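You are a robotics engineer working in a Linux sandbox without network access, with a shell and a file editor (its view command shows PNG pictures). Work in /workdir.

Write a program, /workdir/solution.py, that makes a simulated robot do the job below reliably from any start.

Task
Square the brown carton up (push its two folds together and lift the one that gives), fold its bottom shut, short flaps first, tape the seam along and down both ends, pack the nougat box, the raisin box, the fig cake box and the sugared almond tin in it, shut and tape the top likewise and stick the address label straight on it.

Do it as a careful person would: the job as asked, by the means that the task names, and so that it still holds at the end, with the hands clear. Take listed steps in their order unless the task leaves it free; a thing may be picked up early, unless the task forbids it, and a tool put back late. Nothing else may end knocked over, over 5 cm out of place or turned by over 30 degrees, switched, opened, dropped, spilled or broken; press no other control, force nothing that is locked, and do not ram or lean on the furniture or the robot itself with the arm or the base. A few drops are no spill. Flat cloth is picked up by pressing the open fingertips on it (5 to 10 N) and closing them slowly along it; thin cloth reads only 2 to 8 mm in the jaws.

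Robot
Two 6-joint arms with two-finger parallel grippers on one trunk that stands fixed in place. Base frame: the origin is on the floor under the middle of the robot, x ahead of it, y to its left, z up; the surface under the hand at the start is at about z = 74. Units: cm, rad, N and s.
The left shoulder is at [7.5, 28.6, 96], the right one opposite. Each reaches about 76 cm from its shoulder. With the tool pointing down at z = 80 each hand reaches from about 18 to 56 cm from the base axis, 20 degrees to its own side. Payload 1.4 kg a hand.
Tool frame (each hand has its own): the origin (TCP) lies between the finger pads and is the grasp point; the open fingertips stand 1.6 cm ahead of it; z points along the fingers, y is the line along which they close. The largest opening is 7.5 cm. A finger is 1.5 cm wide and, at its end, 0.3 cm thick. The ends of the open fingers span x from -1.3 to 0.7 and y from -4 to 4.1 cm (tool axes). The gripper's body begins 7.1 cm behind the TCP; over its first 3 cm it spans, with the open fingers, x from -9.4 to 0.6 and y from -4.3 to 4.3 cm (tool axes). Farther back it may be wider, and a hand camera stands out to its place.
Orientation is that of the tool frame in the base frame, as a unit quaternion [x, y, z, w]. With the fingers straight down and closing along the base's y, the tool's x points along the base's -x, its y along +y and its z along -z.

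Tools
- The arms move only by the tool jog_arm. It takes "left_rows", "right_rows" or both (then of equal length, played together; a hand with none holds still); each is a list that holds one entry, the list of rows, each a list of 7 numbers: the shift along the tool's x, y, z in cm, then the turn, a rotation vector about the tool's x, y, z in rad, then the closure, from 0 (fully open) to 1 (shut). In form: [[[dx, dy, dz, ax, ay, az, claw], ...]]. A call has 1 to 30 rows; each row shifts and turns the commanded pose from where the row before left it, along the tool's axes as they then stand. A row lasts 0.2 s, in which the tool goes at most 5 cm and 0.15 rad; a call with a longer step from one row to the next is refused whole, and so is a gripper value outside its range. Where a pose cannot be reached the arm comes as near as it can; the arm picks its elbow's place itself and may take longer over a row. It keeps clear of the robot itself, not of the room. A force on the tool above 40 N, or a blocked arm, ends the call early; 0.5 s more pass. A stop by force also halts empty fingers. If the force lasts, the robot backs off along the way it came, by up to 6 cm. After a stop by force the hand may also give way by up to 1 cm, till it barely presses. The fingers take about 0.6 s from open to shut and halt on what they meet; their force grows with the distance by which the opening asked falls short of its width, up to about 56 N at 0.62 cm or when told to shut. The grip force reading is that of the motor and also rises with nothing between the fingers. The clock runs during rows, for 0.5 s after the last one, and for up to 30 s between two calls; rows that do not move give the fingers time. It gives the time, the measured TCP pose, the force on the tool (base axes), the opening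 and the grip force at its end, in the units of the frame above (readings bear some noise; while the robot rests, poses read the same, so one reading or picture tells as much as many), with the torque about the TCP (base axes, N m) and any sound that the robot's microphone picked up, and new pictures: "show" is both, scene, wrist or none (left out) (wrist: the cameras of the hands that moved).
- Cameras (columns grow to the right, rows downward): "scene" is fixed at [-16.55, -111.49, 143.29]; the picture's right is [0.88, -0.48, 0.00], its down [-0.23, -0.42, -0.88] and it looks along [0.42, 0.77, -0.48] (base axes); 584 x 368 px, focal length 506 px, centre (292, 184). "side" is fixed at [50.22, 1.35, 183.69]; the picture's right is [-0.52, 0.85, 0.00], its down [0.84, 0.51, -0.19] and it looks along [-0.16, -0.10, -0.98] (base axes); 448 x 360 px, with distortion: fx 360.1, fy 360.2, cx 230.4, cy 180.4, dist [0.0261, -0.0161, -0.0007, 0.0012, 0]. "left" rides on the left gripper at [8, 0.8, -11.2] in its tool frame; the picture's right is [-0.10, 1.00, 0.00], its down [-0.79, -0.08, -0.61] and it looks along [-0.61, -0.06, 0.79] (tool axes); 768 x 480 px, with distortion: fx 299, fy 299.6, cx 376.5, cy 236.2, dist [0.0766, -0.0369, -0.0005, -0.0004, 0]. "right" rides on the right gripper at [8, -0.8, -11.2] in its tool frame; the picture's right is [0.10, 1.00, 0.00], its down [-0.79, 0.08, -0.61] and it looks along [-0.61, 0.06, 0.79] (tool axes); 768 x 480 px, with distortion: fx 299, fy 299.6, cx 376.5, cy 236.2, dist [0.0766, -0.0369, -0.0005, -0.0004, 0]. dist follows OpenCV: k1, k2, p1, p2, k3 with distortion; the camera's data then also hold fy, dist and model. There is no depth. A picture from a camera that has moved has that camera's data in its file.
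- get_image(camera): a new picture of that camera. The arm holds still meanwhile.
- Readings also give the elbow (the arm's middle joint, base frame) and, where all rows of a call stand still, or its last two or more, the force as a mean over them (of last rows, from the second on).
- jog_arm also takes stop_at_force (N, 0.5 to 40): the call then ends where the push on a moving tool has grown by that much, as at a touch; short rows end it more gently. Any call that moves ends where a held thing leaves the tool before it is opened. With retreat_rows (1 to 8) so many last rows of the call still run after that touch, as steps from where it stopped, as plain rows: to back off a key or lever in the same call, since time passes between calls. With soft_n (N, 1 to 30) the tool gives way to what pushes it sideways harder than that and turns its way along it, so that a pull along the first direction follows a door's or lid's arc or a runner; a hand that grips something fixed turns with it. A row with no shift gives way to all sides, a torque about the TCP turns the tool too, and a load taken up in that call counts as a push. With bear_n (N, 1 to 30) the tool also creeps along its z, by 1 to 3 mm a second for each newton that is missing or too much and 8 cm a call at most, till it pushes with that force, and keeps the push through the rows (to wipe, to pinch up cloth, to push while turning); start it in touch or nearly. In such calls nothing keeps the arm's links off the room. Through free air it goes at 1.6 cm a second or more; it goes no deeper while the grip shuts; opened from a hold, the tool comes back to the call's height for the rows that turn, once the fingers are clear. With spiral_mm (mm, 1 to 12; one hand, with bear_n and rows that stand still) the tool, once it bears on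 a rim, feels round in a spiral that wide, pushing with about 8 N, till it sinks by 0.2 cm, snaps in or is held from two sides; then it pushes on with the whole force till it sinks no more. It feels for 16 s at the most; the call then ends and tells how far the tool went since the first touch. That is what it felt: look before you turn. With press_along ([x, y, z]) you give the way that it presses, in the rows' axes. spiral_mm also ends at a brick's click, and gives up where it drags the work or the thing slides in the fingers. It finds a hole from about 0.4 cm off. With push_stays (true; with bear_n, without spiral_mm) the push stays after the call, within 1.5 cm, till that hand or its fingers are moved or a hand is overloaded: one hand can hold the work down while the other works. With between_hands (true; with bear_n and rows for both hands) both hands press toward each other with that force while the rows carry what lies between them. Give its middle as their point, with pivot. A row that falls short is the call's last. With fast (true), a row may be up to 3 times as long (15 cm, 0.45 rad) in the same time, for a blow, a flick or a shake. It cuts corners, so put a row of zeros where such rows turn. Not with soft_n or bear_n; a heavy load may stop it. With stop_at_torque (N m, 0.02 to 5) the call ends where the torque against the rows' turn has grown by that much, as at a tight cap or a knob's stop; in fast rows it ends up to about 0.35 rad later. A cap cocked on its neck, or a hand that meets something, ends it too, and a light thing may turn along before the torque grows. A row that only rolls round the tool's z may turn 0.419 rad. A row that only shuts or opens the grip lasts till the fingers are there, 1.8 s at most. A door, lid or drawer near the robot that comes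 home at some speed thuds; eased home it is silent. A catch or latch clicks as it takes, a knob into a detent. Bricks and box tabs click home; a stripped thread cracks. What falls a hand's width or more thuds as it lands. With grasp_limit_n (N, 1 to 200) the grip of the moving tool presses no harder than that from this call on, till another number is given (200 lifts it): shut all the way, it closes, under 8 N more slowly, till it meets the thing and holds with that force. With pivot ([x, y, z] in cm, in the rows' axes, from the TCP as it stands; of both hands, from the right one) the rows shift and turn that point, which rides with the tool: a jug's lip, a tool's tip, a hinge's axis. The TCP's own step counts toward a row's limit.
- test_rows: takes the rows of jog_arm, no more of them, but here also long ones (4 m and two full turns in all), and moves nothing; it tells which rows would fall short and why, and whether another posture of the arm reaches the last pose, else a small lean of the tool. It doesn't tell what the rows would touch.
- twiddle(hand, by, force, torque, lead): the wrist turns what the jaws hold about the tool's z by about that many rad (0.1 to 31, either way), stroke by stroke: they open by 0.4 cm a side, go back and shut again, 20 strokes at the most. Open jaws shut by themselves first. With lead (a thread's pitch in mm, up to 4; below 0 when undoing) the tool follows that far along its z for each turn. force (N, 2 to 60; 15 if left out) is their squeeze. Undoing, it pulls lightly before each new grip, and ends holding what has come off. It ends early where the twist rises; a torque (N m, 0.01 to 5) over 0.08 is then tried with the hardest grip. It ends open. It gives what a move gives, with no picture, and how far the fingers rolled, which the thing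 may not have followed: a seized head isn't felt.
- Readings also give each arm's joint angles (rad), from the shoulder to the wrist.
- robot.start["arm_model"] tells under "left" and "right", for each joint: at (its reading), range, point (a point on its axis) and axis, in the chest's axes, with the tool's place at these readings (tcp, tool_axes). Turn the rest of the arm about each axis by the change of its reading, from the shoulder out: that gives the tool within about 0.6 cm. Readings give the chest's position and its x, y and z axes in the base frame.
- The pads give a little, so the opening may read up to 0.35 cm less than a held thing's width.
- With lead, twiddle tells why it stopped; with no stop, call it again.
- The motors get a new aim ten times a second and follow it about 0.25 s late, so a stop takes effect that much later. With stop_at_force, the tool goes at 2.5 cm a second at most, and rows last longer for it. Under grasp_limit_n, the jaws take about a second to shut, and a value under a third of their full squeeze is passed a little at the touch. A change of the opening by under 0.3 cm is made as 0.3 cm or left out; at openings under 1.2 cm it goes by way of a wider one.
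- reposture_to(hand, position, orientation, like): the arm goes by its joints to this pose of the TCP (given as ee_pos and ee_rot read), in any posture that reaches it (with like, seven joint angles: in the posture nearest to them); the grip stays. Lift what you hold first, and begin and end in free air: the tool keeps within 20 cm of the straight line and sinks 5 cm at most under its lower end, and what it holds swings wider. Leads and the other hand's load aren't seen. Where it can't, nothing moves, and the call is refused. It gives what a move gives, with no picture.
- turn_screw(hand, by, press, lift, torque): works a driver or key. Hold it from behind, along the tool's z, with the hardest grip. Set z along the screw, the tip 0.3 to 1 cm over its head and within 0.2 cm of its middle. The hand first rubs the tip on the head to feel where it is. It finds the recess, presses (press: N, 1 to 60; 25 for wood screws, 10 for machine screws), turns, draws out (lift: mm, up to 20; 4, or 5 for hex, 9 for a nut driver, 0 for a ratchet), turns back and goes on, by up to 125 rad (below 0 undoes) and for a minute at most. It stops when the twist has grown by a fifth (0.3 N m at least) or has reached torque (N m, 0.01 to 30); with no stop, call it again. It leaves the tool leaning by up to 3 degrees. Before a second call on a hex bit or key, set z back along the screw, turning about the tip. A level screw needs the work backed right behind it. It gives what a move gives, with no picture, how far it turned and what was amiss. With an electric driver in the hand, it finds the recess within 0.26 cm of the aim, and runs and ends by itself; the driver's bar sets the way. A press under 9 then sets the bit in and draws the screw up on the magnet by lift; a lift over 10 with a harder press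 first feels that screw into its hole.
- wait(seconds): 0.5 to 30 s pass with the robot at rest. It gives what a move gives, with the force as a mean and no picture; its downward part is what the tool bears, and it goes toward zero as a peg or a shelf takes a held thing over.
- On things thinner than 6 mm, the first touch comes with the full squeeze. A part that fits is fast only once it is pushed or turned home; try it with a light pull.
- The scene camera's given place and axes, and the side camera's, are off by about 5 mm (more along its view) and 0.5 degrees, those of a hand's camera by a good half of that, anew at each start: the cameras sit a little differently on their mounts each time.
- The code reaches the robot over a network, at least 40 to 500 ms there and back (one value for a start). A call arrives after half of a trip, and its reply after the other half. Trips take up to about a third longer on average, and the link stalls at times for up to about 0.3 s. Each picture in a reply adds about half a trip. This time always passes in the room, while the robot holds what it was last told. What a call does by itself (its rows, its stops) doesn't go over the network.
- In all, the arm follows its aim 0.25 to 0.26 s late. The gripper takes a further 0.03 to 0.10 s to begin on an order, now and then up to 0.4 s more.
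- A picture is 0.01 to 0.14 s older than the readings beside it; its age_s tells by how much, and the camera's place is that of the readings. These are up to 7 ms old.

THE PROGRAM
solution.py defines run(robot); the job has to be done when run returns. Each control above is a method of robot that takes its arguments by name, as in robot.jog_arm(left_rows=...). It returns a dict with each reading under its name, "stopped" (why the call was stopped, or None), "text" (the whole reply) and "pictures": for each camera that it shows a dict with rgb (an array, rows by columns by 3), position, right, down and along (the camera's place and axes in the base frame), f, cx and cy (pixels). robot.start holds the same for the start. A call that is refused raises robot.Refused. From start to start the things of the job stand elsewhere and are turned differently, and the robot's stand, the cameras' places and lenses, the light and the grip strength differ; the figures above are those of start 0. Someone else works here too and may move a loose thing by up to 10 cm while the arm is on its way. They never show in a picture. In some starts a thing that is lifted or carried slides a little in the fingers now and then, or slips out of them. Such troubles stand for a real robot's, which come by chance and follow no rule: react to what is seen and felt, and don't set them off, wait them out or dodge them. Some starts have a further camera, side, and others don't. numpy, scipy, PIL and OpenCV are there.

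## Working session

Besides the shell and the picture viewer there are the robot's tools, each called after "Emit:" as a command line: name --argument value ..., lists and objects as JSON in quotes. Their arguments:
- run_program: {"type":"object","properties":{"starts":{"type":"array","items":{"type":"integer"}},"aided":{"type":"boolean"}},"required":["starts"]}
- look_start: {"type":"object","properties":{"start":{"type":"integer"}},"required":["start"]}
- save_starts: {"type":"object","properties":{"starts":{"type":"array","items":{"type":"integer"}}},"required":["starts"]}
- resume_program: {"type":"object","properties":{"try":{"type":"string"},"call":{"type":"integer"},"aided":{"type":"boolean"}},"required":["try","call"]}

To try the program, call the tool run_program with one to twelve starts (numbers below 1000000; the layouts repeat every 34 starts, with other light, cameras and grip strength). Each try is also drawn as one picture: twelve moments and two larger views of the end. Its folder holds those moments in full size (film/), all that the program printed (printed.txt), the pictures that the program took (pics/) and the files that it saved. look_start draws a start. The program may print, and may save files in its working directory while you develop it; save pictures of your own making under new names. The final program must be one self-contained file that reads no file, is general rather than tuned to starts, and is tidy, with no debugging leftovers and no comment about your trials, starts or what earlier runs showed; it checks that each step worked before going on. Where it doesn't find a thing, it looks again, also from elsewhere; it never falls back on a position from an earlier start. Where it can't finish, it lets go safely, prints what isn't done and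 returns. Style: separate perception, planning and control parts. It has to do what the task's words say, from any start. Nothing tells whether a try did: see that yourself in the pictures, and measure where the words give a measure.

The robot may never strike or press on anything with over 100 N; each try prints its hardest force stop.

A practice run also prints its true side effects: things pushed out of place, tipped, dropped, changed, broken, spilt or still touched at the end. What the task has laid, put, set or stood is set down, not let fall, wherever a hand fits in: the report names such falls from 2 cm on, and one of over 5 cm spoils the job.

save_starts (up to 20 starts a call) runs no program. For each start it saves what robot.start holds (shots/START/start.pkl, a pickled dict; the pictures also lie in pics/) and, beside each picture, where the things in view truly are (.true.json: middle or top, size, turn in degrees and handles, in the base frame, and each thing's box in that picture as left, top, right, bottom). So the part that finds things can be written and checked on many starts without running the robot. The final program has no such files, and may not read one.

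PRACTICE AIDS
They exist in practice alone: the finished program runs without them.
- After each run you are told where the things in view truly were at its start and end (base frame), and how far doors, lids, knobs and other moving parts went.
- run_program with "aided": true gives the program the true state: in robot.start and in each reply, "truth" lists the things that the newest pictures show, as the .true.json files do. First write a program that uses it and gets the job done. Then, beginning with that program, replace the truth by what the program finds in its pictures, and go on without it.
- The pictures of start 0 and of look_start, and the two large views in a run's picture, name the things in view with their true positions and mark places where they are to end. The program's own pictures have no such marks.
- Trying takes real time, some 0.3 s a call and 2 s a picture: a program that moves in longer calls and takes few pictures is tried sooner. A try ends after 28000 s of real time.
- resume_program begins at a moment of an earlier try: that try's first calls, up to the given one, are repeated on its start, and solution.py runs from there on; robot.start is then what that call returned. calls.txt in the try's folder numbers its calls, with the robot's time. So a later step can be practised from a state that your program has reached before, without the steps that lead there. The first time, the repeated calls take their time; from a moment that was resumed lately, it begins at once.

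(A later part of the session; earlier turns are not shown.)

```bash
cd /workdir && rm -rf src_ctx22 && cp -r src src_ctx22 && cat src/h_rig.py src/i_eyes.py
```

```text
# ======================================================================================================================
# Control: the arms and the cameras
# ======================================================================================================================
class Trouble(Exception):
    """A step has not gone as it should."""


def check(condition, trouble):
    if not condition:
        raise Trouble(trouble)


class Aim:
    """What an arm is asked for in one row: a reading, the joints' lead for its push, and the closure."""

    def __init__(self, pose, lead, claw):
        self.pose, self.lead, self.claw = pose, lead, claw
        self.command, self.drift, self.trim = pose, np.zeros(6), np.zeros(3)


class Arm:
    """One arm's readings, and the commands that bring its soft, rubbing joints where they are wanted."""
    unsure = False

    def __init__(self, hand):
        self.hand, self.aim, self.point = hand, None, TIP
        self.weight, self.weight_at, self.load = 0.0, TIP, np.zeros((0, 4))

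    def read(self, reply):
        self.at = Pose(reply[self.hand + '_ee_pos'], Rotation.from_quat(reply[self.hand + '_ee_rot']).as_matrix())
        self.force, self.gap = np.array(reply[self.hand + '_contact_force'], float), reply[self.hand + '_finger_gap']
        if self.aim is None:
            self.aim = Aim(self.at, np.zeros(6), float(np.clip(1 - self.gap / FULL_GAP, 0, 1)))

    def carry(self, weight=0.0, at=TIP, balls=np.zeros((0, 4))):
        self.weight, self.weight_at, self.load = weight, at, balls

    def forget(self):
        """The robot has set its command to about where the tool is."""
        self.aim, self.unsure = Aim(self.at, np.zeros(6), self.aim.claw), True

    def rebase(self):
        """In free air: takes the robot's command to be the one that holds the tool where it is."""
        lead = self.aim.command.shifted(-self.aim.trim) @ self.aim.pose.inv()
        self.aim.pose, self.aim.command, self.aim.trim = self.at, lead @ self.at, np.zeros(3)

    @property
    def error(self):
        """From the fingertips, or the point that works, to where it should be."""
        return self.aim.pose @ self.point - self.at @ self.point

    def command(self, aims):
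        """Works out each aim's command, which leads the joints by their friction, the load and the push."""
        last, q_last = self.aim, solve_arm(self.hand, self.aim.pose)[0]
        for aim_ in aims:
            q = solve_arm(self.hand, aim_.pose)[0]
            aim_.drift = np.clip(last.drift + (q - q_last) / 0.004, -1, 1)
            aim_.trim = last.trim * math.exp(-norm(aim_.pose.p - last.pose.p) / 15)
            friction = vec(0.004, 0.006 + 0.0002 * norm((aim_.pose.p - ARM_BASE[self.hand])[:2]), 0.009, 0.007, 0.008, 0.006)
            lead = friction * aim_.drift + aim_.lead + strain(self.hand, Push(aim_.pose, Z * self.weight, self.weight_at))
            led = tool_pose(self.hand, q + lead) @ tool_pose(self.hand, q).inv() @ aim_.pose
            aim_.command = within_reach(self.hand, led.shifted(aim_.trim))
            last, q_last = aim_, q
        return aims


class Rig:
    """Both arms and the cameras. Poses are the true ones; the world knows how they read."""

    def __init__(self, robot, world):
        self.robot, self.world, self.heard = robot, world, ''
        self.arms = {hand: Arm(hand) for hand in HANDS}
        self.take(robot.start)
        pictures = robot.start['pictures']
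        self.fixed_cameras = [name for name in pictures if name not in HANDS]
        self.mounts = {hand: View(hand, pictures[hand]).pose.inv() @ self.arms[hand].at for hand in HANDS}

    def take(self, reply):
        if 'left_ee_pos' in reply:
            for arm in self.arms.values():
                arm.read(reply)
        self.heard += str(reply.get('heard') or '')
        return reply

    def call(self, name, **arguments):
        try:
            return self.take(getattr(self.robot, name)(**arguments))
        except self.robot.Refused as refusal:
            raise Trouble(f'the robot refused a call ({refusal})') from None

    def wait(self, seconds):
        self.call('wait', seconds=seconds)

    def view(self, name, picture=None):
        """A new picture of that camera, or a given one, made ready for fitting."""
        view = View(name, picture or self.call('get_image', camera=name)['pictures'][name])
        view.arms = [block for hand in HANDS for block in arm_blocks(hand, self.at(hand), self.arms[hand].gap)]
        if name in HANDS:
            view.tool = view.pose @ self.mounts[name]
            seen_from = view.tool @ self.at(name).inv()
            view.arms = [block.moved(seen_from) for block in view.arms]
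        self.world.balance(view)
        return view

    def at(self, hand):
        return self.world.tool(hand, self.arms[hand].at)

    def goal(self, hand):
        return self.world.tool(hand, self.arms[hand].aim.pose)

    def gap(self, hand):
        return self.arms[hand].gap

    def move(self, left=None, right=None, speed=8.0, rest=1, **options):
        """Follows waypoints: each a pose or push, a closure, or a pair of both. Then rests for some rows."""
        ways = {hand: way if isinstance(way, list) else [way] for hand, way in zip(HANDS, (left, right)) if way is not None}
        tracks = {hand: [self.arms[hand].aim] for hand in ways}
        for i in range(max(map(len, ways.values()))):
            ends = {hand: self.next_aim(hand, tracks[hand][-1], way[i] if i < len(way) else ()) for hand, way in ways.items()}
            count = math.ceil(max(self.rows_between(hand, tracks[hand][-1], end, speed) for hand, end in ends.items()))
            for hand, end in ends.items():
                start = tracks[hand][-1]
                tracks[hand] += [Aim(start.pose.toward(end.pose, t), start.lead + (end.lead - start.lead) * t, end.claw)
                                 for t in np.linspace(0, 1, count + 1)[1:]]
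        self.play({hand: track[1:] for hand, track in tracks.items()}, rest, options)

    def both(self, stances, **how):
        self.move([stance['left'] for stance in stances], [stance['right'] for stance in stances], **how)

    def next_aim(self, hand, last, waypoint):
        pose, lead, claw = last.pose, last.lead, last.claw
        for part in waypoint if isinstance(waypoint, tuple) else (waypoint,):
            if isinstance(part, Pose):
                pose, lead = self.world.reading(hand, part), strain(hand, part)
            else:
                claw = float(part)
        return Aim(pose, lead, claw)

    @staticmethod
    def rows_between(hand, start, end, speed):
        distance, angle = start.pose.gap(end.pose)
        swing = abs(solve_arm(hand, end.pose)[0] - solve_arm(hand, start.pose)[0])[:3].max()
        return max(1, 5 * distance / speed - 1e-6, 80 * swing / speed, angle / 0.1, abs(end.lead - start.lead).max() / 0.02)

    def play(self, tracks, rest, options):
        """Sends the aims as rows, both hands' together, in calls of 30 at most."""
        tracks = {hand: self.arms[hand].command(track + [copy.copy(track[-1]) for _ in range(rest)]) for hand, track in tracks.items()}
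        steps, last = [], {hand: self.arms[hand].aim for hand in tracks}
        for aims in (dict(zip(tracks, row)) for row in zip(*tracks.values())):
            count = math.ceil(max(1, *(np.max(last[hand].command.gap(aims[hand].command) / vec(4.9, 0.148)) for hand in aims)))
            for t in np.linspace(0, 1, count + 1)[1:]:
                steps.append({hand: copy.copy(aims[hand]) for hand in aims})
                for hand in aims:
                    steps[-1][hand].command = last[hand].command.toward(aims[hand].command, t)
            last = aims
        for part in np.array_split(steps, math.ceil(len(steps) / 30)):
            self.jog(part, options)

    def jog(self, steps, options):
        rows = {}
        for hand in steps[0]:
            aims = [self.arms[hand].aim] + [step[hand] for step in steps]
            changes = [(a.command.inv() @ b.command, b.claw) for a, b in zip(aims, aims[1:])]
            rows[hand + '_rows'] = [[[*map(float, d.p), *map(float, rotvec(d.R)), claw] for d, claw in changes]]
        reply = self.call('jog_arm', **rows, **options)
        for hand, aim_ in steps[-1].items():
            self.arms[hand].aim = aim_
        short = {hand: norm(self.arms[hand].error) for hand in steps[0] if hand + ' hand out of reach' in reply['text']}
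        for hand in HANDS if reply['stopped'] else short:
            self.arms[hand].forget()
        check(not reply['stopped'], reply['stopped'])
        check(max(short.values(), default=0) < 2.5, 'a hand fell short of its goal')

    def grip(self, force, *hands):
        """Shuts the jaws."""
        self.move(**dict.fromkeys(hands, 1), rest=6, grasp_limit_n=force)

    def settle(self, *hands, within=0.15, tries=2):
        """In free air: trims the commands till the tools stand at their goals; after overshooting, by less."""
        before = dict.fromkeys(hands, np.zeros(3))
        for _ in range(tries):
            errors = {hand: self.arms[hand].error for hand in hands if within < norm(self.arms[hand].error) < 2.2}
            for hand, error in errors.items():
                gain = 1 if before[hand] @ error >= 0 else norm(before[hand]) / (norm(before[hand]) + norm(error))
                self.arms[hand].aim.trim = self.arms[hand].aim.trim + gain * error
            before.update(errors)
            if errors:
                self.move(**dict.fromkeys(errors, ()))

    def reach(self, speed=6.0, **ways):
        """Moves through free air and settles."""
        self.move(**ways, speed=speed)
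        self.settle(*ways)

    def track(self, tries=3, within=0.5, speed=6.0, **goals):
        """In touch: goes to the goals and leans the commands on till the tools are there; gives the error left."""
        for _ in range(tries):
            self.move(**goals, speed=speed)
            error = max(norm(self.arms[hand].error) for hand in goals)
            for hand in goals:
                self.arms[hand].aim.trim = self.arms[hand].aim.trim + 0.8 * self.arms[hand].error
            if error < within:
                break
        return error

    def relax(self, *hands):
        """Takes back what tracking has added to the commands."""
        for hand in hands:
            self.arms[hand].aim.trim = np.zeros(3)

    def lift(self, height, *hands):
        """Stops pushing, where the tools have got to, and raises them."""
        self.relax(*hands)
        self.move(**{hand: [self.at(hand).shifted(Z * z) for z in (0.4, height)] for hand in hands})

    def room(self, hand, gap=None, save=()):
        """The arm's room, with its jaws that far open, among the things, save the named ones, and beside the other arm."""
        balls = lambda arm, opening=None: np.r_[hand_balls(arm.gap if opening is None or arm.weight else opening), arm.load]
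        idle = Room(self.world, other(hand), balls(self.arms[other(hand)]))
        centres, radii = idle.balls(solve_arm(other(hand), self.arms[other(hand)].at)[0])
        return Room(self.world, hand, balls(self.arms[hand], gap), self.world.blocks(*save), (centres[0], radii))

    def apart(self, hand, goal):
        """The room between the arms if this one went to the goal."""
        reads = {side: self.world.reading(hand, goal) if side == hand else self.arms[side].at for side in HANDS}
        return arms_apart(*(solve_arm(side, read)[0] for side, read in reads.items()))[0]

    def travel(self, hand, goal, claw=None, save=()):
        """Goes to the goal by a way that keeps clear of everything."""
        arm = self.arms[hand]
        if arm.unsure:
            arm.rebase()
        claw = arm.aim.claw if claw is None else claw
        room = self.room(hand, FULL_GAP * (1 - claw), save)
        read = self.world.reading(hand, goal)
        start, (end, stretch) = solve_arm(hand, arm.aim.pose)[0], solve_arm(hand, read)
        check(min(stretch, *(end - JOINT_LOW), *(JOINT_HIGH - end)) > 0, f'the {hand} hand cannot reach its place')
        path = next(filter(None, (room.route(start, end, spare) for spare in (5, 3, 1.5, 0.6))), None)
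        check(path, f'there is no way for the {hand} hand')
        self.play({hand: [Aim(pose, np.zeros(6), claw) for pose in room.paced(path)]}, 1, {})
        if arm.unsure or 2 < norm(arm.error) < 5:
            arm.rebase()
            arm.unsure = False
            self.move(**{hand: goal})

    def feel(self, hand, way, reach):
        """Creeps along a line till something holds the tool back, and gives the pose on the line at which it does."""
        arm, start, idle = self.arms[hand], self.goal(hand), self.arms[hand].force
        for gone in np.arange(0.25, reach, 0.25):
            if arm.error @ way < 0.36:
                arm.aim.trim = arm.aim.trim + 0.7 * (arm.error - way * (arm.error @ way))
            self.move(**{hand: start.shifted(way * gone)}, speed=2.5)
            if arm.error @ way > 0.6 or (idle - arm.force) @ way > 3.5:
                return self.goal(hand).shifted(-way * (arm.error @ way))
        raise Trouble(f'the {hand} hand felt nothing')

    def skim(self, hand, way, reach, hover):
        """Touches the table, then creeps along just over it; gives the pose at which an edge stops it, or None."""
        arm = self.arms[hand]
        self.settle(hand)
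        idle, gone = arm.force, 0.0
        start = self.feel(hand, -Z, 3.0).shifted(Z * hover)
        self.move(**{hand: [start.shifted(Z * 0.8), start.shifted(Z * 0.15)]}, speed=4)
        for _ in range(math.ceil(reach / 0.3) + 6):
            load, error = arm.force - idle, start.shifted(way * gone) @ TIP - self.at(hand) @ TIP
            if load[2] > 4 and error[2] > 0.12:
                arm.aim.trim = arm.aim.trim + Z * 0.3
            elif gone > 0.5 and (error @ way > 0.7 or -load @ way > 3.5):
                return start.shifted(way * (gone - error @ way))
            else:
                arm.aim.trim = arm.aim.trim + Z * 0.7 * (error[2] if gone else error[2] + 0.1)
                gone += 0.3
            if gone > reach:
                break
            self.move(**{hand: start.shifted(way * gone)}, speed=2.5)
        return None


def look_pose(hand, x, y, z, yaw, tilt, roll):
    """A pose of the left hand from which it looks over the table, or the like one of the right hand."""
    side = 1 if hand == 'left' else -1
    return tip_at((x, side * (y + 4) - 4, z), down(side * yaw, tilt) @ rot(Z, side * roll))


class Eyes:
    """Takes pictures, from the places that it takes, and brings the world up to date with them."""
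    REST = (28, 30, 101, -15, 18, 0)
    ROUNDS = ([(36, 28, 97, 0, 8, 0), (38, 24, 95, -20, 20, 70), (47, 14, 95, -22, 42, 0), (40, 18, 96, -10, 15, -70), REST],
              [(46, 36, 99, 5, 30, 0), (44, 8, 99, -25, 25, -40), (32, 14, 97, -20, 2, 30), REST])

    def __init__(self, rig, world):
        self.rig, self.world = rig, world

    def rest(self, *hands):
        for hand in hands:
            if not self.resting(hand):
                self.rig.travel(hand, look_pose(hand, *self.REST))

    def resting(self, hand):
        return norm(self.rig.goal(hand).p - look_pose(hand, *self.REST).p) < 2

    def views(self, *hands):
        return [self.rig.view(name) for name in (*hands, *self.rig.fixed_cameras)]

    def see(self, name, *hands, guesses=()):
        """Looks at a thing with these hands' cameras and the fixed ones; gives the views, or None if it does not show."""
        views = self.views(*hands)
        return views if self.world.update(views, name, guesses) else None

    def seek(self, name, guesses=()):
        """Looks for a thing from one place after another, with the hands that are empty."""
        hands = [hand for hand in HANDS if not self.rig.arms[hand].weight]
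        for look in (self.REST, *self.ROUNDS[0][:-1], *self.ROUNDS[1][:-1]):
            for hand in hands:
                with contextlib.suppress(Trouble):
                    self.rig.travel(hand, look_pose(hand, *look[:2], max(look[2], 101), *look[3:]), 0)
            if self.see(name, *hands, guesses=guesses or self.world.tumbled(name)):
                return
        raise Trouble(f'the {name} is not to be seen')

    def survey(self):
        """Finds all the things, and on the way learns how far the hands are from their readings."""
        rig, world = self.rig, self.world
        first = [rig.view(name, picture) for name, picture in rig.robot.start['pictures'].items()]
        for name in ('carton', 'table', 'poster'):
            world.find(first, name)
        for looks in self.ROUNDS:
            views = {hand: [] for hand in HANDS}
            for look in looks:
                for hand in HANDS[::-1]:
                    rig.travel(hand, look_pose(hand, *look), 0)
                    views[hand].append(rig.view(hand))
                if world.shapes:
                    world.learn(world.fit([views[hand][-1] for hand in HANDS], list(world.shapes)))
            fixed = self.views()
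            for name in (name for name in LOOKS if name not in world.shapes):
                world.find(views['left' if name in ('table', 'feeder', *GOODS) else 'right'] + fixed, name)
            if len(world.shapes) == len(LOOKS):
                world.floor = TABLE
                return
        raise Trouble('not found: ' + ', '.join(name for name in LOOKS if name not in world.shapes))
```

```bash
cd /workdir && cat src/a_geometry.py src/b_arms.py src/f_room.py
```

```text
"""Squares a flat carton up, folds and tapes its bottom, packs four goods in it, shuts and tapes it and labels it."""
import contextlib
import copy
import itertools
import math
from functools import partial

import cv2
import numpy as np
from scipy import ndimage, optimize, spatial
from scipy.spatial.transform import Rotation

# ======================================================================================================================
# Geometry (cm; degrees, save for joint angles and rotation vectors)
# ======================================================================================================================
X, Y, Z = np.eye(3)
TABLE = 74.0
HANDS = ('left', 'right')


def vec(*a):
    return np.array(a, float)


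def norm(v):
    return np.linalg.norm(v, axis=-1)


def unit(v):
    v = np.asarray(v, float)
    return v / np.maximum(norm(v), 1e-9)[..., None]


def cos_sin(degrees):
    return math.cos(math.radians(degrees)), math.sin(math.radians(degrees))


def from_rotvec(v):
    return cv2.Rodrigues(np.array(v, float))[0]


def rotvec(R):
    return Rotation.from_matrix(R).as_rotvec()


def rot(axis, degrees):
    return from_rotvec(axis * math.radians(degrees))


def wrap(degrees, period=360.0):
    return (degrees + period / 2) % period - period / 2


def heading(v):
    return math.degrees(math.atan2(v[1], v[0]))


def ramp(v, low, high):
    return np.clip((v - low) / (high - low), 0, 1)


def aim(z, x_hint):
    """Orientation with the given z axis and its x axis as near to the hint as can be."""
    z = unit(z)
    x = unit(x_hint - z * (x_hint @ z))
    return np.column_stack([x, np.cross(z, x), z])


def down(yaw=0.0, tilt=0.0):
    """Tool facing yaw with the fingers down, then swung forward by tilt."""
    return rot(Z, yaw) @ rot(Y, -tilt) @ np.diag([-1.0, 1.0, -1.0])


class Pose:
    """A rigid transform."""

    def __init__(self, p=(0, 0, 0), R=None):
        self.p = np.array(p, float)
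        self.R = np.eye(3) if R is None else R

    def __matmul__(self, other):
        if isinstance(other, Pose):
            return Pose(self.R @ other.p + self.p, self.R @ other.R)
        return np.asarray(other, float) @ self.R.T + self.p

    @property
    def yaw(self):
        return heading(self.R[:, 0])

    def inv(self):
        return Pose(-self.R.T @ self.p, self.R.T)

    def shifted(self, d):
        return Pose(self.p + d, self.R)

    def ahead(self, distance):
        return self.shifted(self.R[:, 2] * distance)

    def spun(self, degrees):
        """Turned about its own z axis."""
        return Pose(self.p, self.R @ rot(Z, degrees))

    def nudged(self, v):
        """Shifted by v[:3] and turned about its origin by the rotation vector v[3:], both in the outer axes."""
        return Pose(self.p + v[:3], from_rotvec(v[3:]) @ self.R)

    def toward(self, other, t):
        return Pose(self.p + (other.p - self.p) * t, self.R @ from_rotvec(rotvec(self.R.T @ other.R) * t))

    def gap(self, other):
        """Distance (cm) and angle (rad) to another pose."""
        return norm(other.p - self.p), norm(rotvec(self.R.T @ other.R))


def on_table(x, y, yaw=0.0):
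    return Pose((x, y, TABLE), rot(Z, yaw))


def unit_prism(sides):
    """Face normals and offsets of a box or drum that spans -1 to 1, and its edges: their ends and their two faces."""
    turn = np.arange(sides) * 2 * math.pi / sides
    reach = math.sqrt(2) if sides == 4 else 1.0
    corners = reach * np.c_[np.cos(turn - math.pi / sides), np.sin(turn - math.pi / sides), 0 * turn]
    normals = np.r_[np.c_[np.cos(turn), np.sin(turn), 0 * turn], [Z, -Z]]
    ends, faces = [], []
    for i, (a, b) in enumerate(zip(corners, np.roll(corners, -1, 0))):
        ends += [(a + Z, b + Z), (a - Z, b - Z), (b - Z, b + Z)]
        faces += [(i, sides), (i, sides + 1), (i, (i + 1) % sides)]
    return normals, np.r_[np.full(sides, reach * math.cos(math.pi / sides)), 1, 1], np.array(ends), np.array(faces)


BOX, DRUM = unit_prism(4), unit_prism(16)


class Block:
    """A box or an upright drum, with the name of its colour if it is to be looked for."""

    def __init__(self, pose, size, paint=None, form=BOX):
        self.pose, self.half, self.paint, self.form = pose, np.array(size, float) / 2, paint, form

    def moved(self, by):
        return Block(by @ self.pose, 2 * self.half, self.paint, self.form)

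    def local(self, points):
        return (points - self.pose.p) @ self.pose.R

    def distance(self, points):
        d = abs(self.local(points)) - self.half
        return norm(np.maximum(d, 0)) + np.minimum(d.max(-1), 0)

    def entry(self, eye, points):
        """Where the rays from the eye through the points enter it, as a share of the way to them; inf if they miss."""
        normals, offsets = self.form[:2]
        start = self.local(eye) / self.half
        closing = (self.local(points) / self.half - start) @ normals.T
        share = (offsets - normals @ start) / np.where(abs(closing) < 1e-9, 1e-9, closing)
        enter, leave = np.where(closing < -1e-9, share, 0).max(1), np.where(closing < -1e-9, np.inf, share).min(1)
        return np.where(enter < leave, enter, np.inf)


# ======================================================================================================================
# The arms' build
# ======================================================================================================================
ARM_BASE = {'left': vec(6, 30, 96), 'right': vec(6, -30, 96)}
UPPER_ARM, FOREARM, FOREARM_BEND = 26.4, math.hypot(24.5, 6.0), math.atan2(6.0, 24.5)
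JOINT_LOW = vec(-2.58, -1.53, 0.04, -1.53, -1.53, -2.05)
JOINT_HIGH = vec(2.58, 2.05, 3.05, 1.53, 1.53, 2.05)
JOINT_STIFFNESS = vec(80, 80, 80, 10, 10, 10) * 100
WRIST = vec(-4.4, 0, -16.63)
TIP = vec(-0.25, 0, 1.6)
FULL_GAP = 7.5


def solve_arm(hand, pose):
    """Joint angles (yaw, three pitches, side swing, roll) for a tool pose, and its margin to full stretch (dm)."""
    base = ARM_BASE[hand]
    wrist = pose @ WRIST
    yaw = math.atan2(wrist[1] - base[1], wrist[0] - base[0])
    c, s = math.cos(yaw), math.sin(yaw)
    M = np.array([[c, s, 0], [-s, c, 0], [0, 0, 1]]) @ pose.R * (-1, 1, -1)
    pitch, roll = math.atan2(M[0, 2], M[2, 2]), math.atan2(M[1, 0], M[1, 1])
    swing = -math.asin(min(max(M[1, 2], -1), 1))
    r = math.hypot(*(wrist - base)[:2]) - 2 + 7.4 * math.sin(pitch)
    h = wrist[2] - base[2] + 7.4 * math.cos(pitch)
    span = math.hypot(r, h)
    bend = math.acos(min(max((span ** 2 - UPPER_ARM ** 2 - FOREARM ** 2) / (2 * UPPER_ARM * FOREARM), -1), 0.997))
    lean = math.atan2(r, h) - math.atan2(FOREARM * math.sin(bend), UPPER_ARM + FOREARM * math.cos(bend))
    elbow = bend + FOREARM_BEND
    q = vec(yaw, lean, elbow, (pitch - lean - elbow + 2 * math.pi) % (2 * math.pi) - math.pi, swing, roll)
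    return q, (UPPER_ARM + FOREARM - span) / 10


def joint_axes(hand, q):
    """Axes of the six joints, a point on each, and the tool's pose."""
    R = from_rotvec(Z * q[0])
    side, out = R[:, 1], R[:, 0]
    shoulder = ARM_BASE[hand] + 2 * out
    elbow = shoulder + UPPER_ARM * (out * math.sin(q[1]) + Z * math.cos(q[1]))
    a = q[1] + q[2] - FOREARM_BEND
    joint4 = elbow + FOREARM * (out * math.sin(a) + Z * math.cos(a))
    R = R @ from_rotvec(Y * (q[1] + q[2] + q[3] - math.pi))
    wrist, swing_axis = joint4 - 7.4 * R[:, 2], R[:, 0]
    R = R @ from_rotvec(X * q[4]) @ from_rotvec(Z * q[5])
    return (np.array([Z, side, side, side, swing_axis, R[:, 2]]),
            np.array([ARM_BASE[hand], shoulder, elbow, joint4, wrist, wrist]), Pose(wrist, R * (-1, 1, -1)) @ Pose(-WRIST))


def tool_pose(hand, q):
    return joint_axes(hand, q)[2]


def within_reach(hand, pose):
    """The pose itself, or one near it that the joints can take."""
    q, stretch = solve_arm(hand, pose)
    kept = np.clip(q, JOINT_LOW + 0.005, JOINT_HIGH - 0.005)
    return pose if stretch > 0.004 and (kept == q).all() else tool_pose(hand, kept)


def turns(axis, angles):
    """Rotation matrices about a base axis (0, 1 or 2) for many angles."""
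    i, j = (axis + 1) % 3, (axis + 2) % 3
    R = np.zeros((len(angles), 3, 3))
    R[:, axis, axis], R[:, i, i], R[:, j, j] = 1, np.cos(angles), np.cos(angles)
    R[:, j, i], R[:, i, j] = np.sin(angles), -np.sin(angles)
    return R


def hand_balls(gap):
    """Balls (x, y, z, radius, in tool axes) that cover the gripper and, last, its camera."""
    finger = [(-0.25, 0.15, 1.1, 0.6), (-0.4, 0.3, -0.3, 0.9), (-2, 0.3, -0.6, 0.7), (-0.6, 0.6, -2.6, 1.1),
              (-3.6, 0.6, -2.6, 1.0), (-0.7, 1.0, -5.2, 1.3), (-3.5, 1.0, -5.2, 1.3), (-6, 0.9, -4.7, 1.2), (-8.4, 1.0, -6, 1.2)]
    body = [(x, y, -8.3, 1.7) for x in (-0.9, -4.4, -7.9) for y in (-2.9, 0, 2.9)]
    rest = [(-4.4, 0, -12, 3.1), (0.5, 0, -12.3, 1.2), (4.2, 0, -12.3, 1.2), (8.4, 0, -12, 2.1)]
    fingers = [(x, side * (y + gap / 2), z, r) for x, y, z, r in finger for side in (1, -1)]
    return np.array([(-4.4, 0, -10, 3.0)] + fingers + body + rest, float)


def arm_balls(hand, q, own):
    """Centres (n, m, 3) and radii (m) of balls that cover what rides on the tool and the arm, for n postures."""
    q = np.atleast_2d(q)
    R = turns(2, q[:, 0])
    out = R[:, :, 0]
    way = lambda a: out * np.sin(a)[:, None] + Z * np.cos(a)[:, None]
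    elbow = ARM_BASE[hand] + 2 * out + UPPER_ARM * way(q[:, 1])
    joint4 = elbow + FOREARM * way(q[:, 1] + q[:, 2] - FOREARM_BEND)
    R = R @ turns(1, q[:, 1:4].sum(1) - math.pi)
    wrist = joint4 - 7.4 * R[:, :, 2]
    links = [wrist, wrist + 5.6 * R[:, :, 0], joint4, 0.7 * joint4 + 0.3 * elbow, 0.4 * joint4 + 0.6 * elbow, elbow]
    R = R @ turns(0, q[:, 4]) @ turns(2, q[:, 5]) * (-1, 1, -1)
    tool = wrist[:, None] + (own[:, :3] - WRIST) @ R.transpose(0, 2, 1)
    return np.concatenate([tool, np.stack(links, 1)], 1), np.r_[own[:, 3], 4.2, 4.2, 5.2, 3.6, 3.8, 5.0]


def arm_blocks(hand, tool, gap):
    """Blocks that cover an arm, for what it hides in a picture."""
    _, shoulder, elbow, joint4, wrist, _ = joint_axes(hand, solve_arm(hand, tool)[0])[1]
    links = [(ARM_BASE[hand] - 10 * Z, shoulder, 9), (shoulder, elbow, 9), (elbow, joint4, 9), (joint4, wrist, 9),
             (wrist, tool @ vec(-4.4, 0, -11), 7)]
    blocks = [Block(Pose((a + b) / 2, aim(b - a, X + 0.1 * Y)), (d, d, norm(b - a) + 6), form=DRUM) for a, b, d in links]
    parts = [((-4.4, 0, -8.2), (10.4, 10.4, 3.2))]
    for x, z, wide, thick, long in ((-0.6, 0.4, 2.4, 0.9, 2.6), (-1.6, -2, 4.4, 1.7, 2.4), (-3.8, -5, 9, 2.7, 3.8)):
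        parts += [((x, side * (gap + thick - 0.1) / 2, z), (wide, thick, long)) for side in (1, -1)]
    return blocks + [Block(tool @ Pose(at), size) for at, size in parts]


# ======================================================================================================================
# Planning: room to move
# ======================================================================================================================
TRUNK = Block(Pose((-3, 0, 60)), (36, 82, 54))


def other(hand):
    return HANDS[hand == 'left']


def tip_at(point, R, own=TIP):
    """The tool pose with that orientation which has the fingertips, or another point of its own, at the point."""
    return Pose(np.asarray(point, float) - R @ own, R)


class Push(Pose):
    """A tool pose at which the tool is to exert a force (base axes) at a point of its own."""

    def __init__(self, pose, force=(0, 0, 0), own=TIP):
        super().__init__(pose.p, pose.R)
        self.force, self.own = np.array(force, float), np.array(own, float)


def strain(hand, pose):
    """How far the soft joints must be led past the pose for its push, short of where the arm would count as blocked."""
    if not isinstance(pose, Push):
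        return np.zeros(6)
    axes, origins, _ = joint_axes(hand, solve_arm(hand, pose)[0])
    levers = np.cross(axes, pose @ pose.own - origins)
    lead = levers @ pose.force / JOINT_STIFFNESS
    return lead * min(1.0, 8.6 / max(norm(lead @ levers), 1e-6))


def arms_apart(left, right):
    """The room that the robot's own guard sees between its arms, for pairs of postures."""
    own = np.array([(-0.4, 0, -1, 1.0), (-3.6, 0, -5.6, 2.6), (-3.5, 0, -10.5, 4.6)])
    (a, r), (b, _) = arm_balls('left', left, own), arm_balls('right', right, own)
    r = r + (0, 0, 0, 0.5, 0.7, 0.8, 0, 0, 0)
    return (norm(a[:, :, None] - b[:, None]) - r[:, None] - r).min((1, 2))


def distances(blocks, points):
    """From the points to each block, along a new last axis."""
    R, p, half = (np.array(column) for column in zip(*((b.pose.R, b.pose.p, b.half) for b in blocks)))
    drum = np.array([b.form is DRUM for b in blocks])
    local = (points @ np.hstack(R)).reshape(*points.shape[:-1], -1, 3) - np.einsum('ki,kij->kj', p, R)
    d = abs(local) - half
    d[..., drum, :2] = (norm(local[..., drum, :2]) - half[drum, 0])[..., None] * (1, 0) - (0, 99)
    return norm(np.maximum(d, 0)) + np.minimum(d.max(-1), 0)


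class Room:
    """The room of an arm, and of the balls that ride on its tool; postures are joint angles as they read."""

    def __init__(self, world, hand, own, blocks=(), balls=None):
        flaws = world.belief[hand]
        self.hand, self.own, self.blocks, self.others = hand, own, list(blocks), balls
        self.zeros, self.floor = flaws[:6], world.floor
        self.foot = Pose(ARM_BASE[hand] + flaws[8:], from_rotvec((*flaws[6:8], 0))) @ Pose(-ARM_BASE[hand])

    def posture(self, pose):
        """The posture for a tool pose, and its least margin to a joint's end or to full stretch once it pushes."""
        q, stretch = solve_arm(self.hand, self.foot.inv() @ pose)
        led = q - self.zeros + strain(self.hand, pose)
        return q - self.zeros, min((led - JOINT_LOW).min(), (JOINT_HIGH - led).min(), stretch)

    def balls(self, q):
        centres, radii = arm_balls(self.hand, q + self.zeros, self.own)
        return self.foot @ centres, radii

    def trunk_gaps(self, q):
        """For each posture: the room to the trunk and to the arm's own shoulder."""
        centres, radii = arm_balls(self.hand, q, hand_balls(0))
        trunk = TRUNK.distance(centres) - radii - 1.0
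        trunk[:, 0] -= 4.4
        return np.c_[trunk.min(1), (norm(centres - ARM_BASE[self.hand]) - radii - 8)[:, :-4].min(1)]

    def gaps(self, q):
        """For each posture: the room to the trunk, the shoulder, the table, each block and the other balls."""
        centres, radii = self.balls(q)
        d = [centres[..., 2:] - self.floor]
        if self.blocks:
            d.append(distances(self.blocks, centres))
        if self.others is not None:
            d.append((norm(centres[:, :, None] - self.others[0]) - self.others[1]).min(-1, keepdims=True) - 2.0)
        return np.c_[self.trunk_gaps(q), (np.concatenate(d, -1) - radii[:, None]).min(1)]

    def route(self, start, goal, spare):
        """Postures from start to goal that keep the spare room, save near ends that have less; None if none are found."""
        ends = np.array([start, goal])
        spare = np.r_[np.minimum(spare, (1.0, 1.0, 3.0)), np.full(self.gaps(ends).shape[1] - 3, spare)]
        slack = np.minimum(self.gaps(ends) - 0.3, spare)
        weight = vec(40, 40, 30, 22, 18, 12)
        length = lambda a, b: norm((a - b) * weight)

        def advance(a, b):
            q = np.linspace(a, b, int(length(a, b) / 1.2) + 2)
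            need = np.minimum(spare, (slack + 0.2 * length(q[:, None], ends)[..., None]).min(1))
            hit = np.flatnonzero((self.gaps(q) < need).any(1))
            return q[max(hit[0] - 2, 0)] if len(hit) else b

        if advance(start, goal) is goal:
            return [start, goal]
        random, trees = np.random.default_rng(1), [[[start]], [[goal]]]
        nearest = lambda tree, q: tree[length(np.array([branch[-1] for branch in tree]), q).argmin()]
        lifted = [solve_arm(self.hand, tool_pose(self.hand, q).shifted(Z * z))[0] for z in (4, 8, 13) for q in (goal, start)]
        for i in range(700):
            a, b = trees if i % 2 else trees[::-1]
            q = a[random.integers(len(a))][-1] + random.normal(size=6) / weight * random.choice([2, 5, 12])
            q = np.clip(lifted[i] if i < len(lifted) else q, JOINT_LOW + vec(1, 1, 5, 1, 1, 1) * 0.1, JOINT_HIGH - 0.1)
            branch = nearest(a, q)
            q = advance(branch[-1], q)
            if length(q, branch[-1]) > 1:
                a.append(branch + [q])
                branch = nearest(b, q)
                met = advance(branch[-1], q)
                if met is q:
                    path = a[-1] + branch[::-1]
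                    return shortened(path if i % 2 else path[::-1], lambda p, q: advance(p, q) is q, random)
                if length(met, branch[-1]) > 2:
                    b.append(branch + [met])
        return None

    def paced(self, path):
        """Tool readings, a row apart, along a path of postures; slower at its ends and where there is little room."""
        q = np.concatenate([np.linspace(a, b, 24, endpoint=False) for a, b in zip(path, path[1:])] + [path[-1:]])
        poses = [tool_pose(self.hand, angles) for angles in q]
        steps = np.c_[[a.gap(b) for a, b in zip(poses, poses[1:])], abs(np.diff(q, axis=0)).max(1)] / (4, 0.135, 0.16)
        cost = np.r_[0, np.cumsum(steps.max(1) / np.clip(self.gaps(q[1:])[:, 2:].min(1) / 6, 0.35, 1) + 1e-9)]
        marks = np.cumsum(np.r_[0.5, np.ones(max(math.ceil(cost[-1]) - 1, 0)), 0.5])
        at = marks / marks[-1] * cost[-1]
        return [tool_pose(self.hand, angles) for angles in np.array([np.interp(at, cost, joint) for joint in q.T]).T]


def shortened(path, free, random):
    for _ in range(50):
        i, j = np.sort(random.uniform(0, len(path) - 1, 2))
        a, b = (path[int(t)] + (path[int(t) + 1] - path[int(t)]) * (t % 1) for t in (i, j))
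        if int(j) > int(i) and free(a, b):
            path = path[:int(i) + 1] + [a, b] + path[int(j) + 1:]
    return path
```

```bash
cd /workdir && sed -n 1,215p src/g_plans.py
```

```text
# ======================================================================================================================
# Planning: the stances of each step, and where on the table they have room
# ======================================================================================================================
EDGE, FINGER_ROOM = vec(0.5, 0, 1.6), 3.6


def footprint(place, length=LENGTH + 2 * BOARD, width=WIDTH + 2 * BOARD):
    """The room over a rectangle on the table."""
    return Block(place, (length, width, 200))


def shortfall(have, need, scale):
    return np.maximum(need - np.ravel(have), 0) / scale


class Plan:
    """A step at a place of the carton (x along it). FREE: the numbers that it may choose, with usual value and leeway."""
    FREE = {}
    OPENING, SPARE, APART, OVERHANG, LEFTMOST = 3.0, 2.4, 3.2, 0.0, 19.0
    thing, lack = 'carton', 0.0

    def __init__(self, place=None, **given):
        self.place = place
        vars(self).update({name: usual for name, (usual, _) in self.FREE.items()}, **given)

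    def at(self, place):
        moved = copy.copy(self)
        moved.place = place
        return moved

    def follow(self, world):
        """Takes over where the thing is now believed to be."""
        self.place = world.place(self.thing)

    def stances(self):
        """Key stances, each a pose or push for one hand or both."""
        return []

    def footprints(self):
        """The room that the carton takes up in this step."""
        return [footprint(self.place)]

    def own(self, hand):
        return hand_balls(self.OPENING)

    def obstacles(self, world):
        return world.blocks(self.thing, *GOODS)

    def wants(self, world):
        """What the stances lack in reach and room; 1 is a slight lack, 4 is none left."""
        stances, blocks, wants, led = self.stances(), self.obstacles(world), [], {}
        for hand in HANDS:
            poses = {i: stance[hand] for i, stance in enumerate(stances) if hand in stance}
            if poses:
                room = Room(world, hand, self.own(hand), blocks)
                q, margins = map(np.array, zip(*map(room.posture, poses.values())))
                led[hand] = dict(zip(poses, q + [strain(hand, pose) for pose in poses.values()]))
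                centres, radii = room.balls(q)
                wants += [shortfall(margins, 0.16, 0.04), shortfall(room.trunk_gaps(np.array(list(led[hand].values()))), 1.5, 0.5),
                          shortfall((distances(blocks, centres).min(-1) - radii).min(1), self.SPARE, self.SPARE / 4),
                          shortfall((centres[..., 2] - TABLE - radii)[:, 19:].min(1), 1.2, 0.3)]
        pairs = [i for i, stance in enumerate(stances) if len(stance) == 2]
        if pairs:
            wants.append(shortfall(arms_apart(*(np.array([led[hand][i] for i in pairs]) for hand in HANDS)), self.APART, 0.6))
        return np.concatenate(wants + [self.crowding(world)])

    def crowding(self, world):
        """What the carton lacks in room among the things, within the table's edges and beside the place for the goods."""
        if not self.footprints():
            return np.zeros(0)
        low = rim(world.blocks('carton', *GOODS))
        low = low[low[:, 2] < TABLE + 9]
        return shortfall([(block.distance(low).min() - 2.4, world.spare(rim([block])).min() + self.OVERHANG,
                           (self.LEFTMOST - rim([block])[:, 1].max()) / 4) for block in self.footprints()], 0, 0.6)

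    def taken(self, world):
        """Balls (x, y, z, radius) that the arms take up in this step."""
        balls = []
        for hand, pose in (item for stance in self.stances() for item in stance.items()):
            room = Room(world, hand, self.own(hand))
            centres, radii = room.balls(room.posture(pose)[0])
            balls.append(np.c_[centres[0], radii])
        return np.vstack(balls)


def tune(world, plans, leeway=()):
    """Sets the plans' free numbers and, given a leeway, their common place (x, y, yaw); gives the worst lack left."""
    free = [(plan, name, *values) for plan in plans for name, values in plan.FREE.items()]
    first, moves = plans[0].place, len(leeway)
    place_of = lambda steps: on_table(*(vec(*first.p[:2], first.yaw) + steps * leeway))

    def residuals(steps):
        for (plan, name, usual, spread), step in zip(free, steps[moves:]):
            setattr(plan, name, usual + spread * step)
        for plan in plans if moves else ():
            plan.place = place_of(steps[:3])
        return np.concatenate([steps] + [plan.wants(world) for plan in plans])

    starts = np.zeros((1, moves + len(free)))
    if moves and residuals(starts[0]).max() > 2:
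        grid = np.array([(x, y, turn) for x in np.arange(-1.2, 1.3, 0.4) for y in np.arange(-2.8, 2.9, 0.35) for turn in (-2, -1, 0, 1)])
        crowded = np.array([max(plan.at(place_of(at)).crowding(world).max() for plan in plans) for at in grid])
        grid = grid[crowded < crowded.min() + 3]
        starts = np.pad(grid[np.random.default_rng(0).permutation(len(grid))[:80]], ((0, 0), (0, len(free))))
        starts = starts[np.argsort([norm(residuals(steps)) for steps in starts])]
    found = []
    while len(starts) and len(found) < 5:
        steps = starts[0]
        starts = starts[norm(starts - steps) > 1.1]
        if len(steps):
            steps = optimize.least_squares(residuals, steps, bounds=(-3, 3), ftol=1e-2, xtol=1e-2, max_nfev=25).x
        found.append(steps)
        if residuals(steps)[len(steps):].max() < 0.8:
            break
    steps = min(found, key=lambda steps: norm(residuals(steps)))
    plans[0].lack = residuals(steps)[len(steps):].max()
    return plans[0].lack


def best_of(world, plans, enough=0.3):
    """The first of the plans that lacks next to nothing, else the one that lacks least."""
    tried = []
    for plan in plans:
        plan.lack = plan.wants(world).max()
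        if plan.lack < enough:
            return plan
        tried.append(plan)
    return min(tried, key=lambda plan: plan.lack)


def suits(world, plan, near=(0.8, 0.05)):
    """Whether the carton stands about as well for the plan where it is as at the plan's place."""
    place = world.place('carton')
    return (place.gap(plan.place) < vec(*near)).all() or tune(world, [plan.at(place)]) < max(1.5, plan.lack + 0.6)


class Moving(Plan):
    """A thing goes over the table from start to the place, in a bow where it needs one."""
    FREE = dict(bow_x=(0, 3), bow_y=(0, 3), bow_turn=(0, 0.1))
    SIZE, OVERHANG = (LENGTH + 2 * BOARD, WIDTH + 2 * BOARD), 2.0
    shares, turning = np.linspace(0, 1, 9)[1:-1], True

    def pose(self, share):
        """The thing at that share of its way."""
        bow, turn = 4 * share * (1 - share), wrap(self.place.yaw - self.start.yaw) * self.turning
        x, y, _ = self.start.toward(self.place, share).p + bow * vec(self.bow_x, self.bow_y, 0)
        return on_table(x, y, self.start.yaw + turn * (share + bow * self.bow_turn))

    def follow(self, world):
        self.start = world.place(self.thing)

    def footprints(self):
        return [footprint(self.pose(share), *self.SIZE) for share in self.shares if 0 < share < 1]


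class Sliding(Moving):
    """Fingertips press on the flat carton, at the given points of it, and slide it; one hand alone does not turn it."""
    OPENING, OVERHANG = 0.0, 7.0
    SIZE, PRESS = (24.6, 37.4), 5.0
    points = {}

    def pressing(self, share, z=0.7, force=0.0):
        stance = {}
        for hand, point in self.points.items():
            side, at = (1 if hand == 'left' else -1), self.pose(share) @ vec(*point, z)
            out, way = at - ARM_BASE[hand], self.pose(share + 0.02) @ vec(*point, z) - at
            own = vec(-0.25, 0.3 * side, 1.6)
            R = rot(Z, heading(out)) @ rot(Y, -np.interp(norm(out[:2]), (44, 68), (22, 54))) @ down(-90 * side)
            stance[hand] = Push(tip_at(at, R, own), force * (0.35 * unit(way) - Z), own)
        return stance

    def stances(self):
        return [self.pressing(share, 0.7, self.PRESS) for share in self.shares] if self.points else []

    def stroke(self, world):
        """The plan for the points under which the carton gets farthest, with the shares of the way that it gets."""
        ring = [vec(x, y) for x in (-9, 0, 9) for y in (-15, -7, 7, 15) if x or abs(y) > 7]
        leftward = lambda point: (self.start.R[:2, :2] @ point)[1]
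        options = [dict(left=point, right=-point) for point in sorted(ring, key=leftward, reverse=True) if leftward(point) > 0]
        options += [{hand: vec(0, 0)} for hand in HANDS]
        worst, turn, strokes = max(tune(world, [self]) + 0.5, 3.0), abs(wrap(self.place.yaw - self.start.yaw)), []
        for points in options:
            stroke, gone, lacks = copy.copy(self), [], []
            stroke.points, stroke.turning = points, len(points) == 2
            for share in np.linspace(0, 1, 9):
                stroke.shares = [share]
                tips = np.array([push @ push.own for push in stroke.pressing(share).values()])
                lacks.append(np.r_[stroke.wants(world), shortfall(world.spare(tips), 3, 0.5)].max())
                if lacks[-1] > worst:
                    break
                gone.append(share)
            stroke.shares = gone
            if len(gone) > 1:
                useful = len(points) == 2 or norm(self.place.p - self.start.p) > 2.5
                strokes.append((gone[-1] * (1 if len(points) == 2 else 0.4 if turn > 3 else 1.1) * useful - 0.02 * max(lacks[:len(gone)]), stroke))
        return max(strokes, key=lambda scored: scored[0])[1] if strokes else None


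class Squaring(Plan):
    """The left fingers pin a flap of the flat carton's lower side; the right ones push the right fold in and lift it."""
    FREE = dict(rim_tilt=(55, 3), pin_tilt=(42, 3), lift_tilt=(8, 7), left_tilt=(69, 3), right_tilt=(69, 3))
    OPENING, AJAR = 0.0, 10
    # The wall's angle; then the pushes toward the hinge and across the wall, the radius, the fingers' lean and their x.
    CRACK = np.array([(0, 3.5, 0, 15.2, 28, -4), (5, 3.5, 1, 15.2, 30, -4), (25, 3, 1, 15.2, 36, -4), (44, 2, 1, 15.0, 42, -4),
                      (62, 1.2, 1.3, 14.6, 46, -4)])
    LIFT = np.array([(5, 0, 0, 14.6, 32, -4), (13, 1.5, 1, 14.1, 42, -4), (25, 1, 1, 13.8, 54, -4), (45, 0.5, 1, 13.4, 60, -3),
                     (65, 0, 1, 12.7, 60, 0.5), (87, 0, 1, 11.7, 54, 4), (138, 0, 1, 11.7, 34, 4)])
    RIM_TIP, LOWER_TIP, LEFT_TIP, RIGHT_TIP = (vec(-0.25, y, 1.6) for y in (FULL_GAP / 2, -FULL_GAP / 2, 0.3, -0.3))

    @property
    def fold(self):
        """On the table under the lower side's right fold, at the bottom flaps' hinge."""
        return self.place @ Pose((-HEIGHT / 2, -3.5, 0))
```

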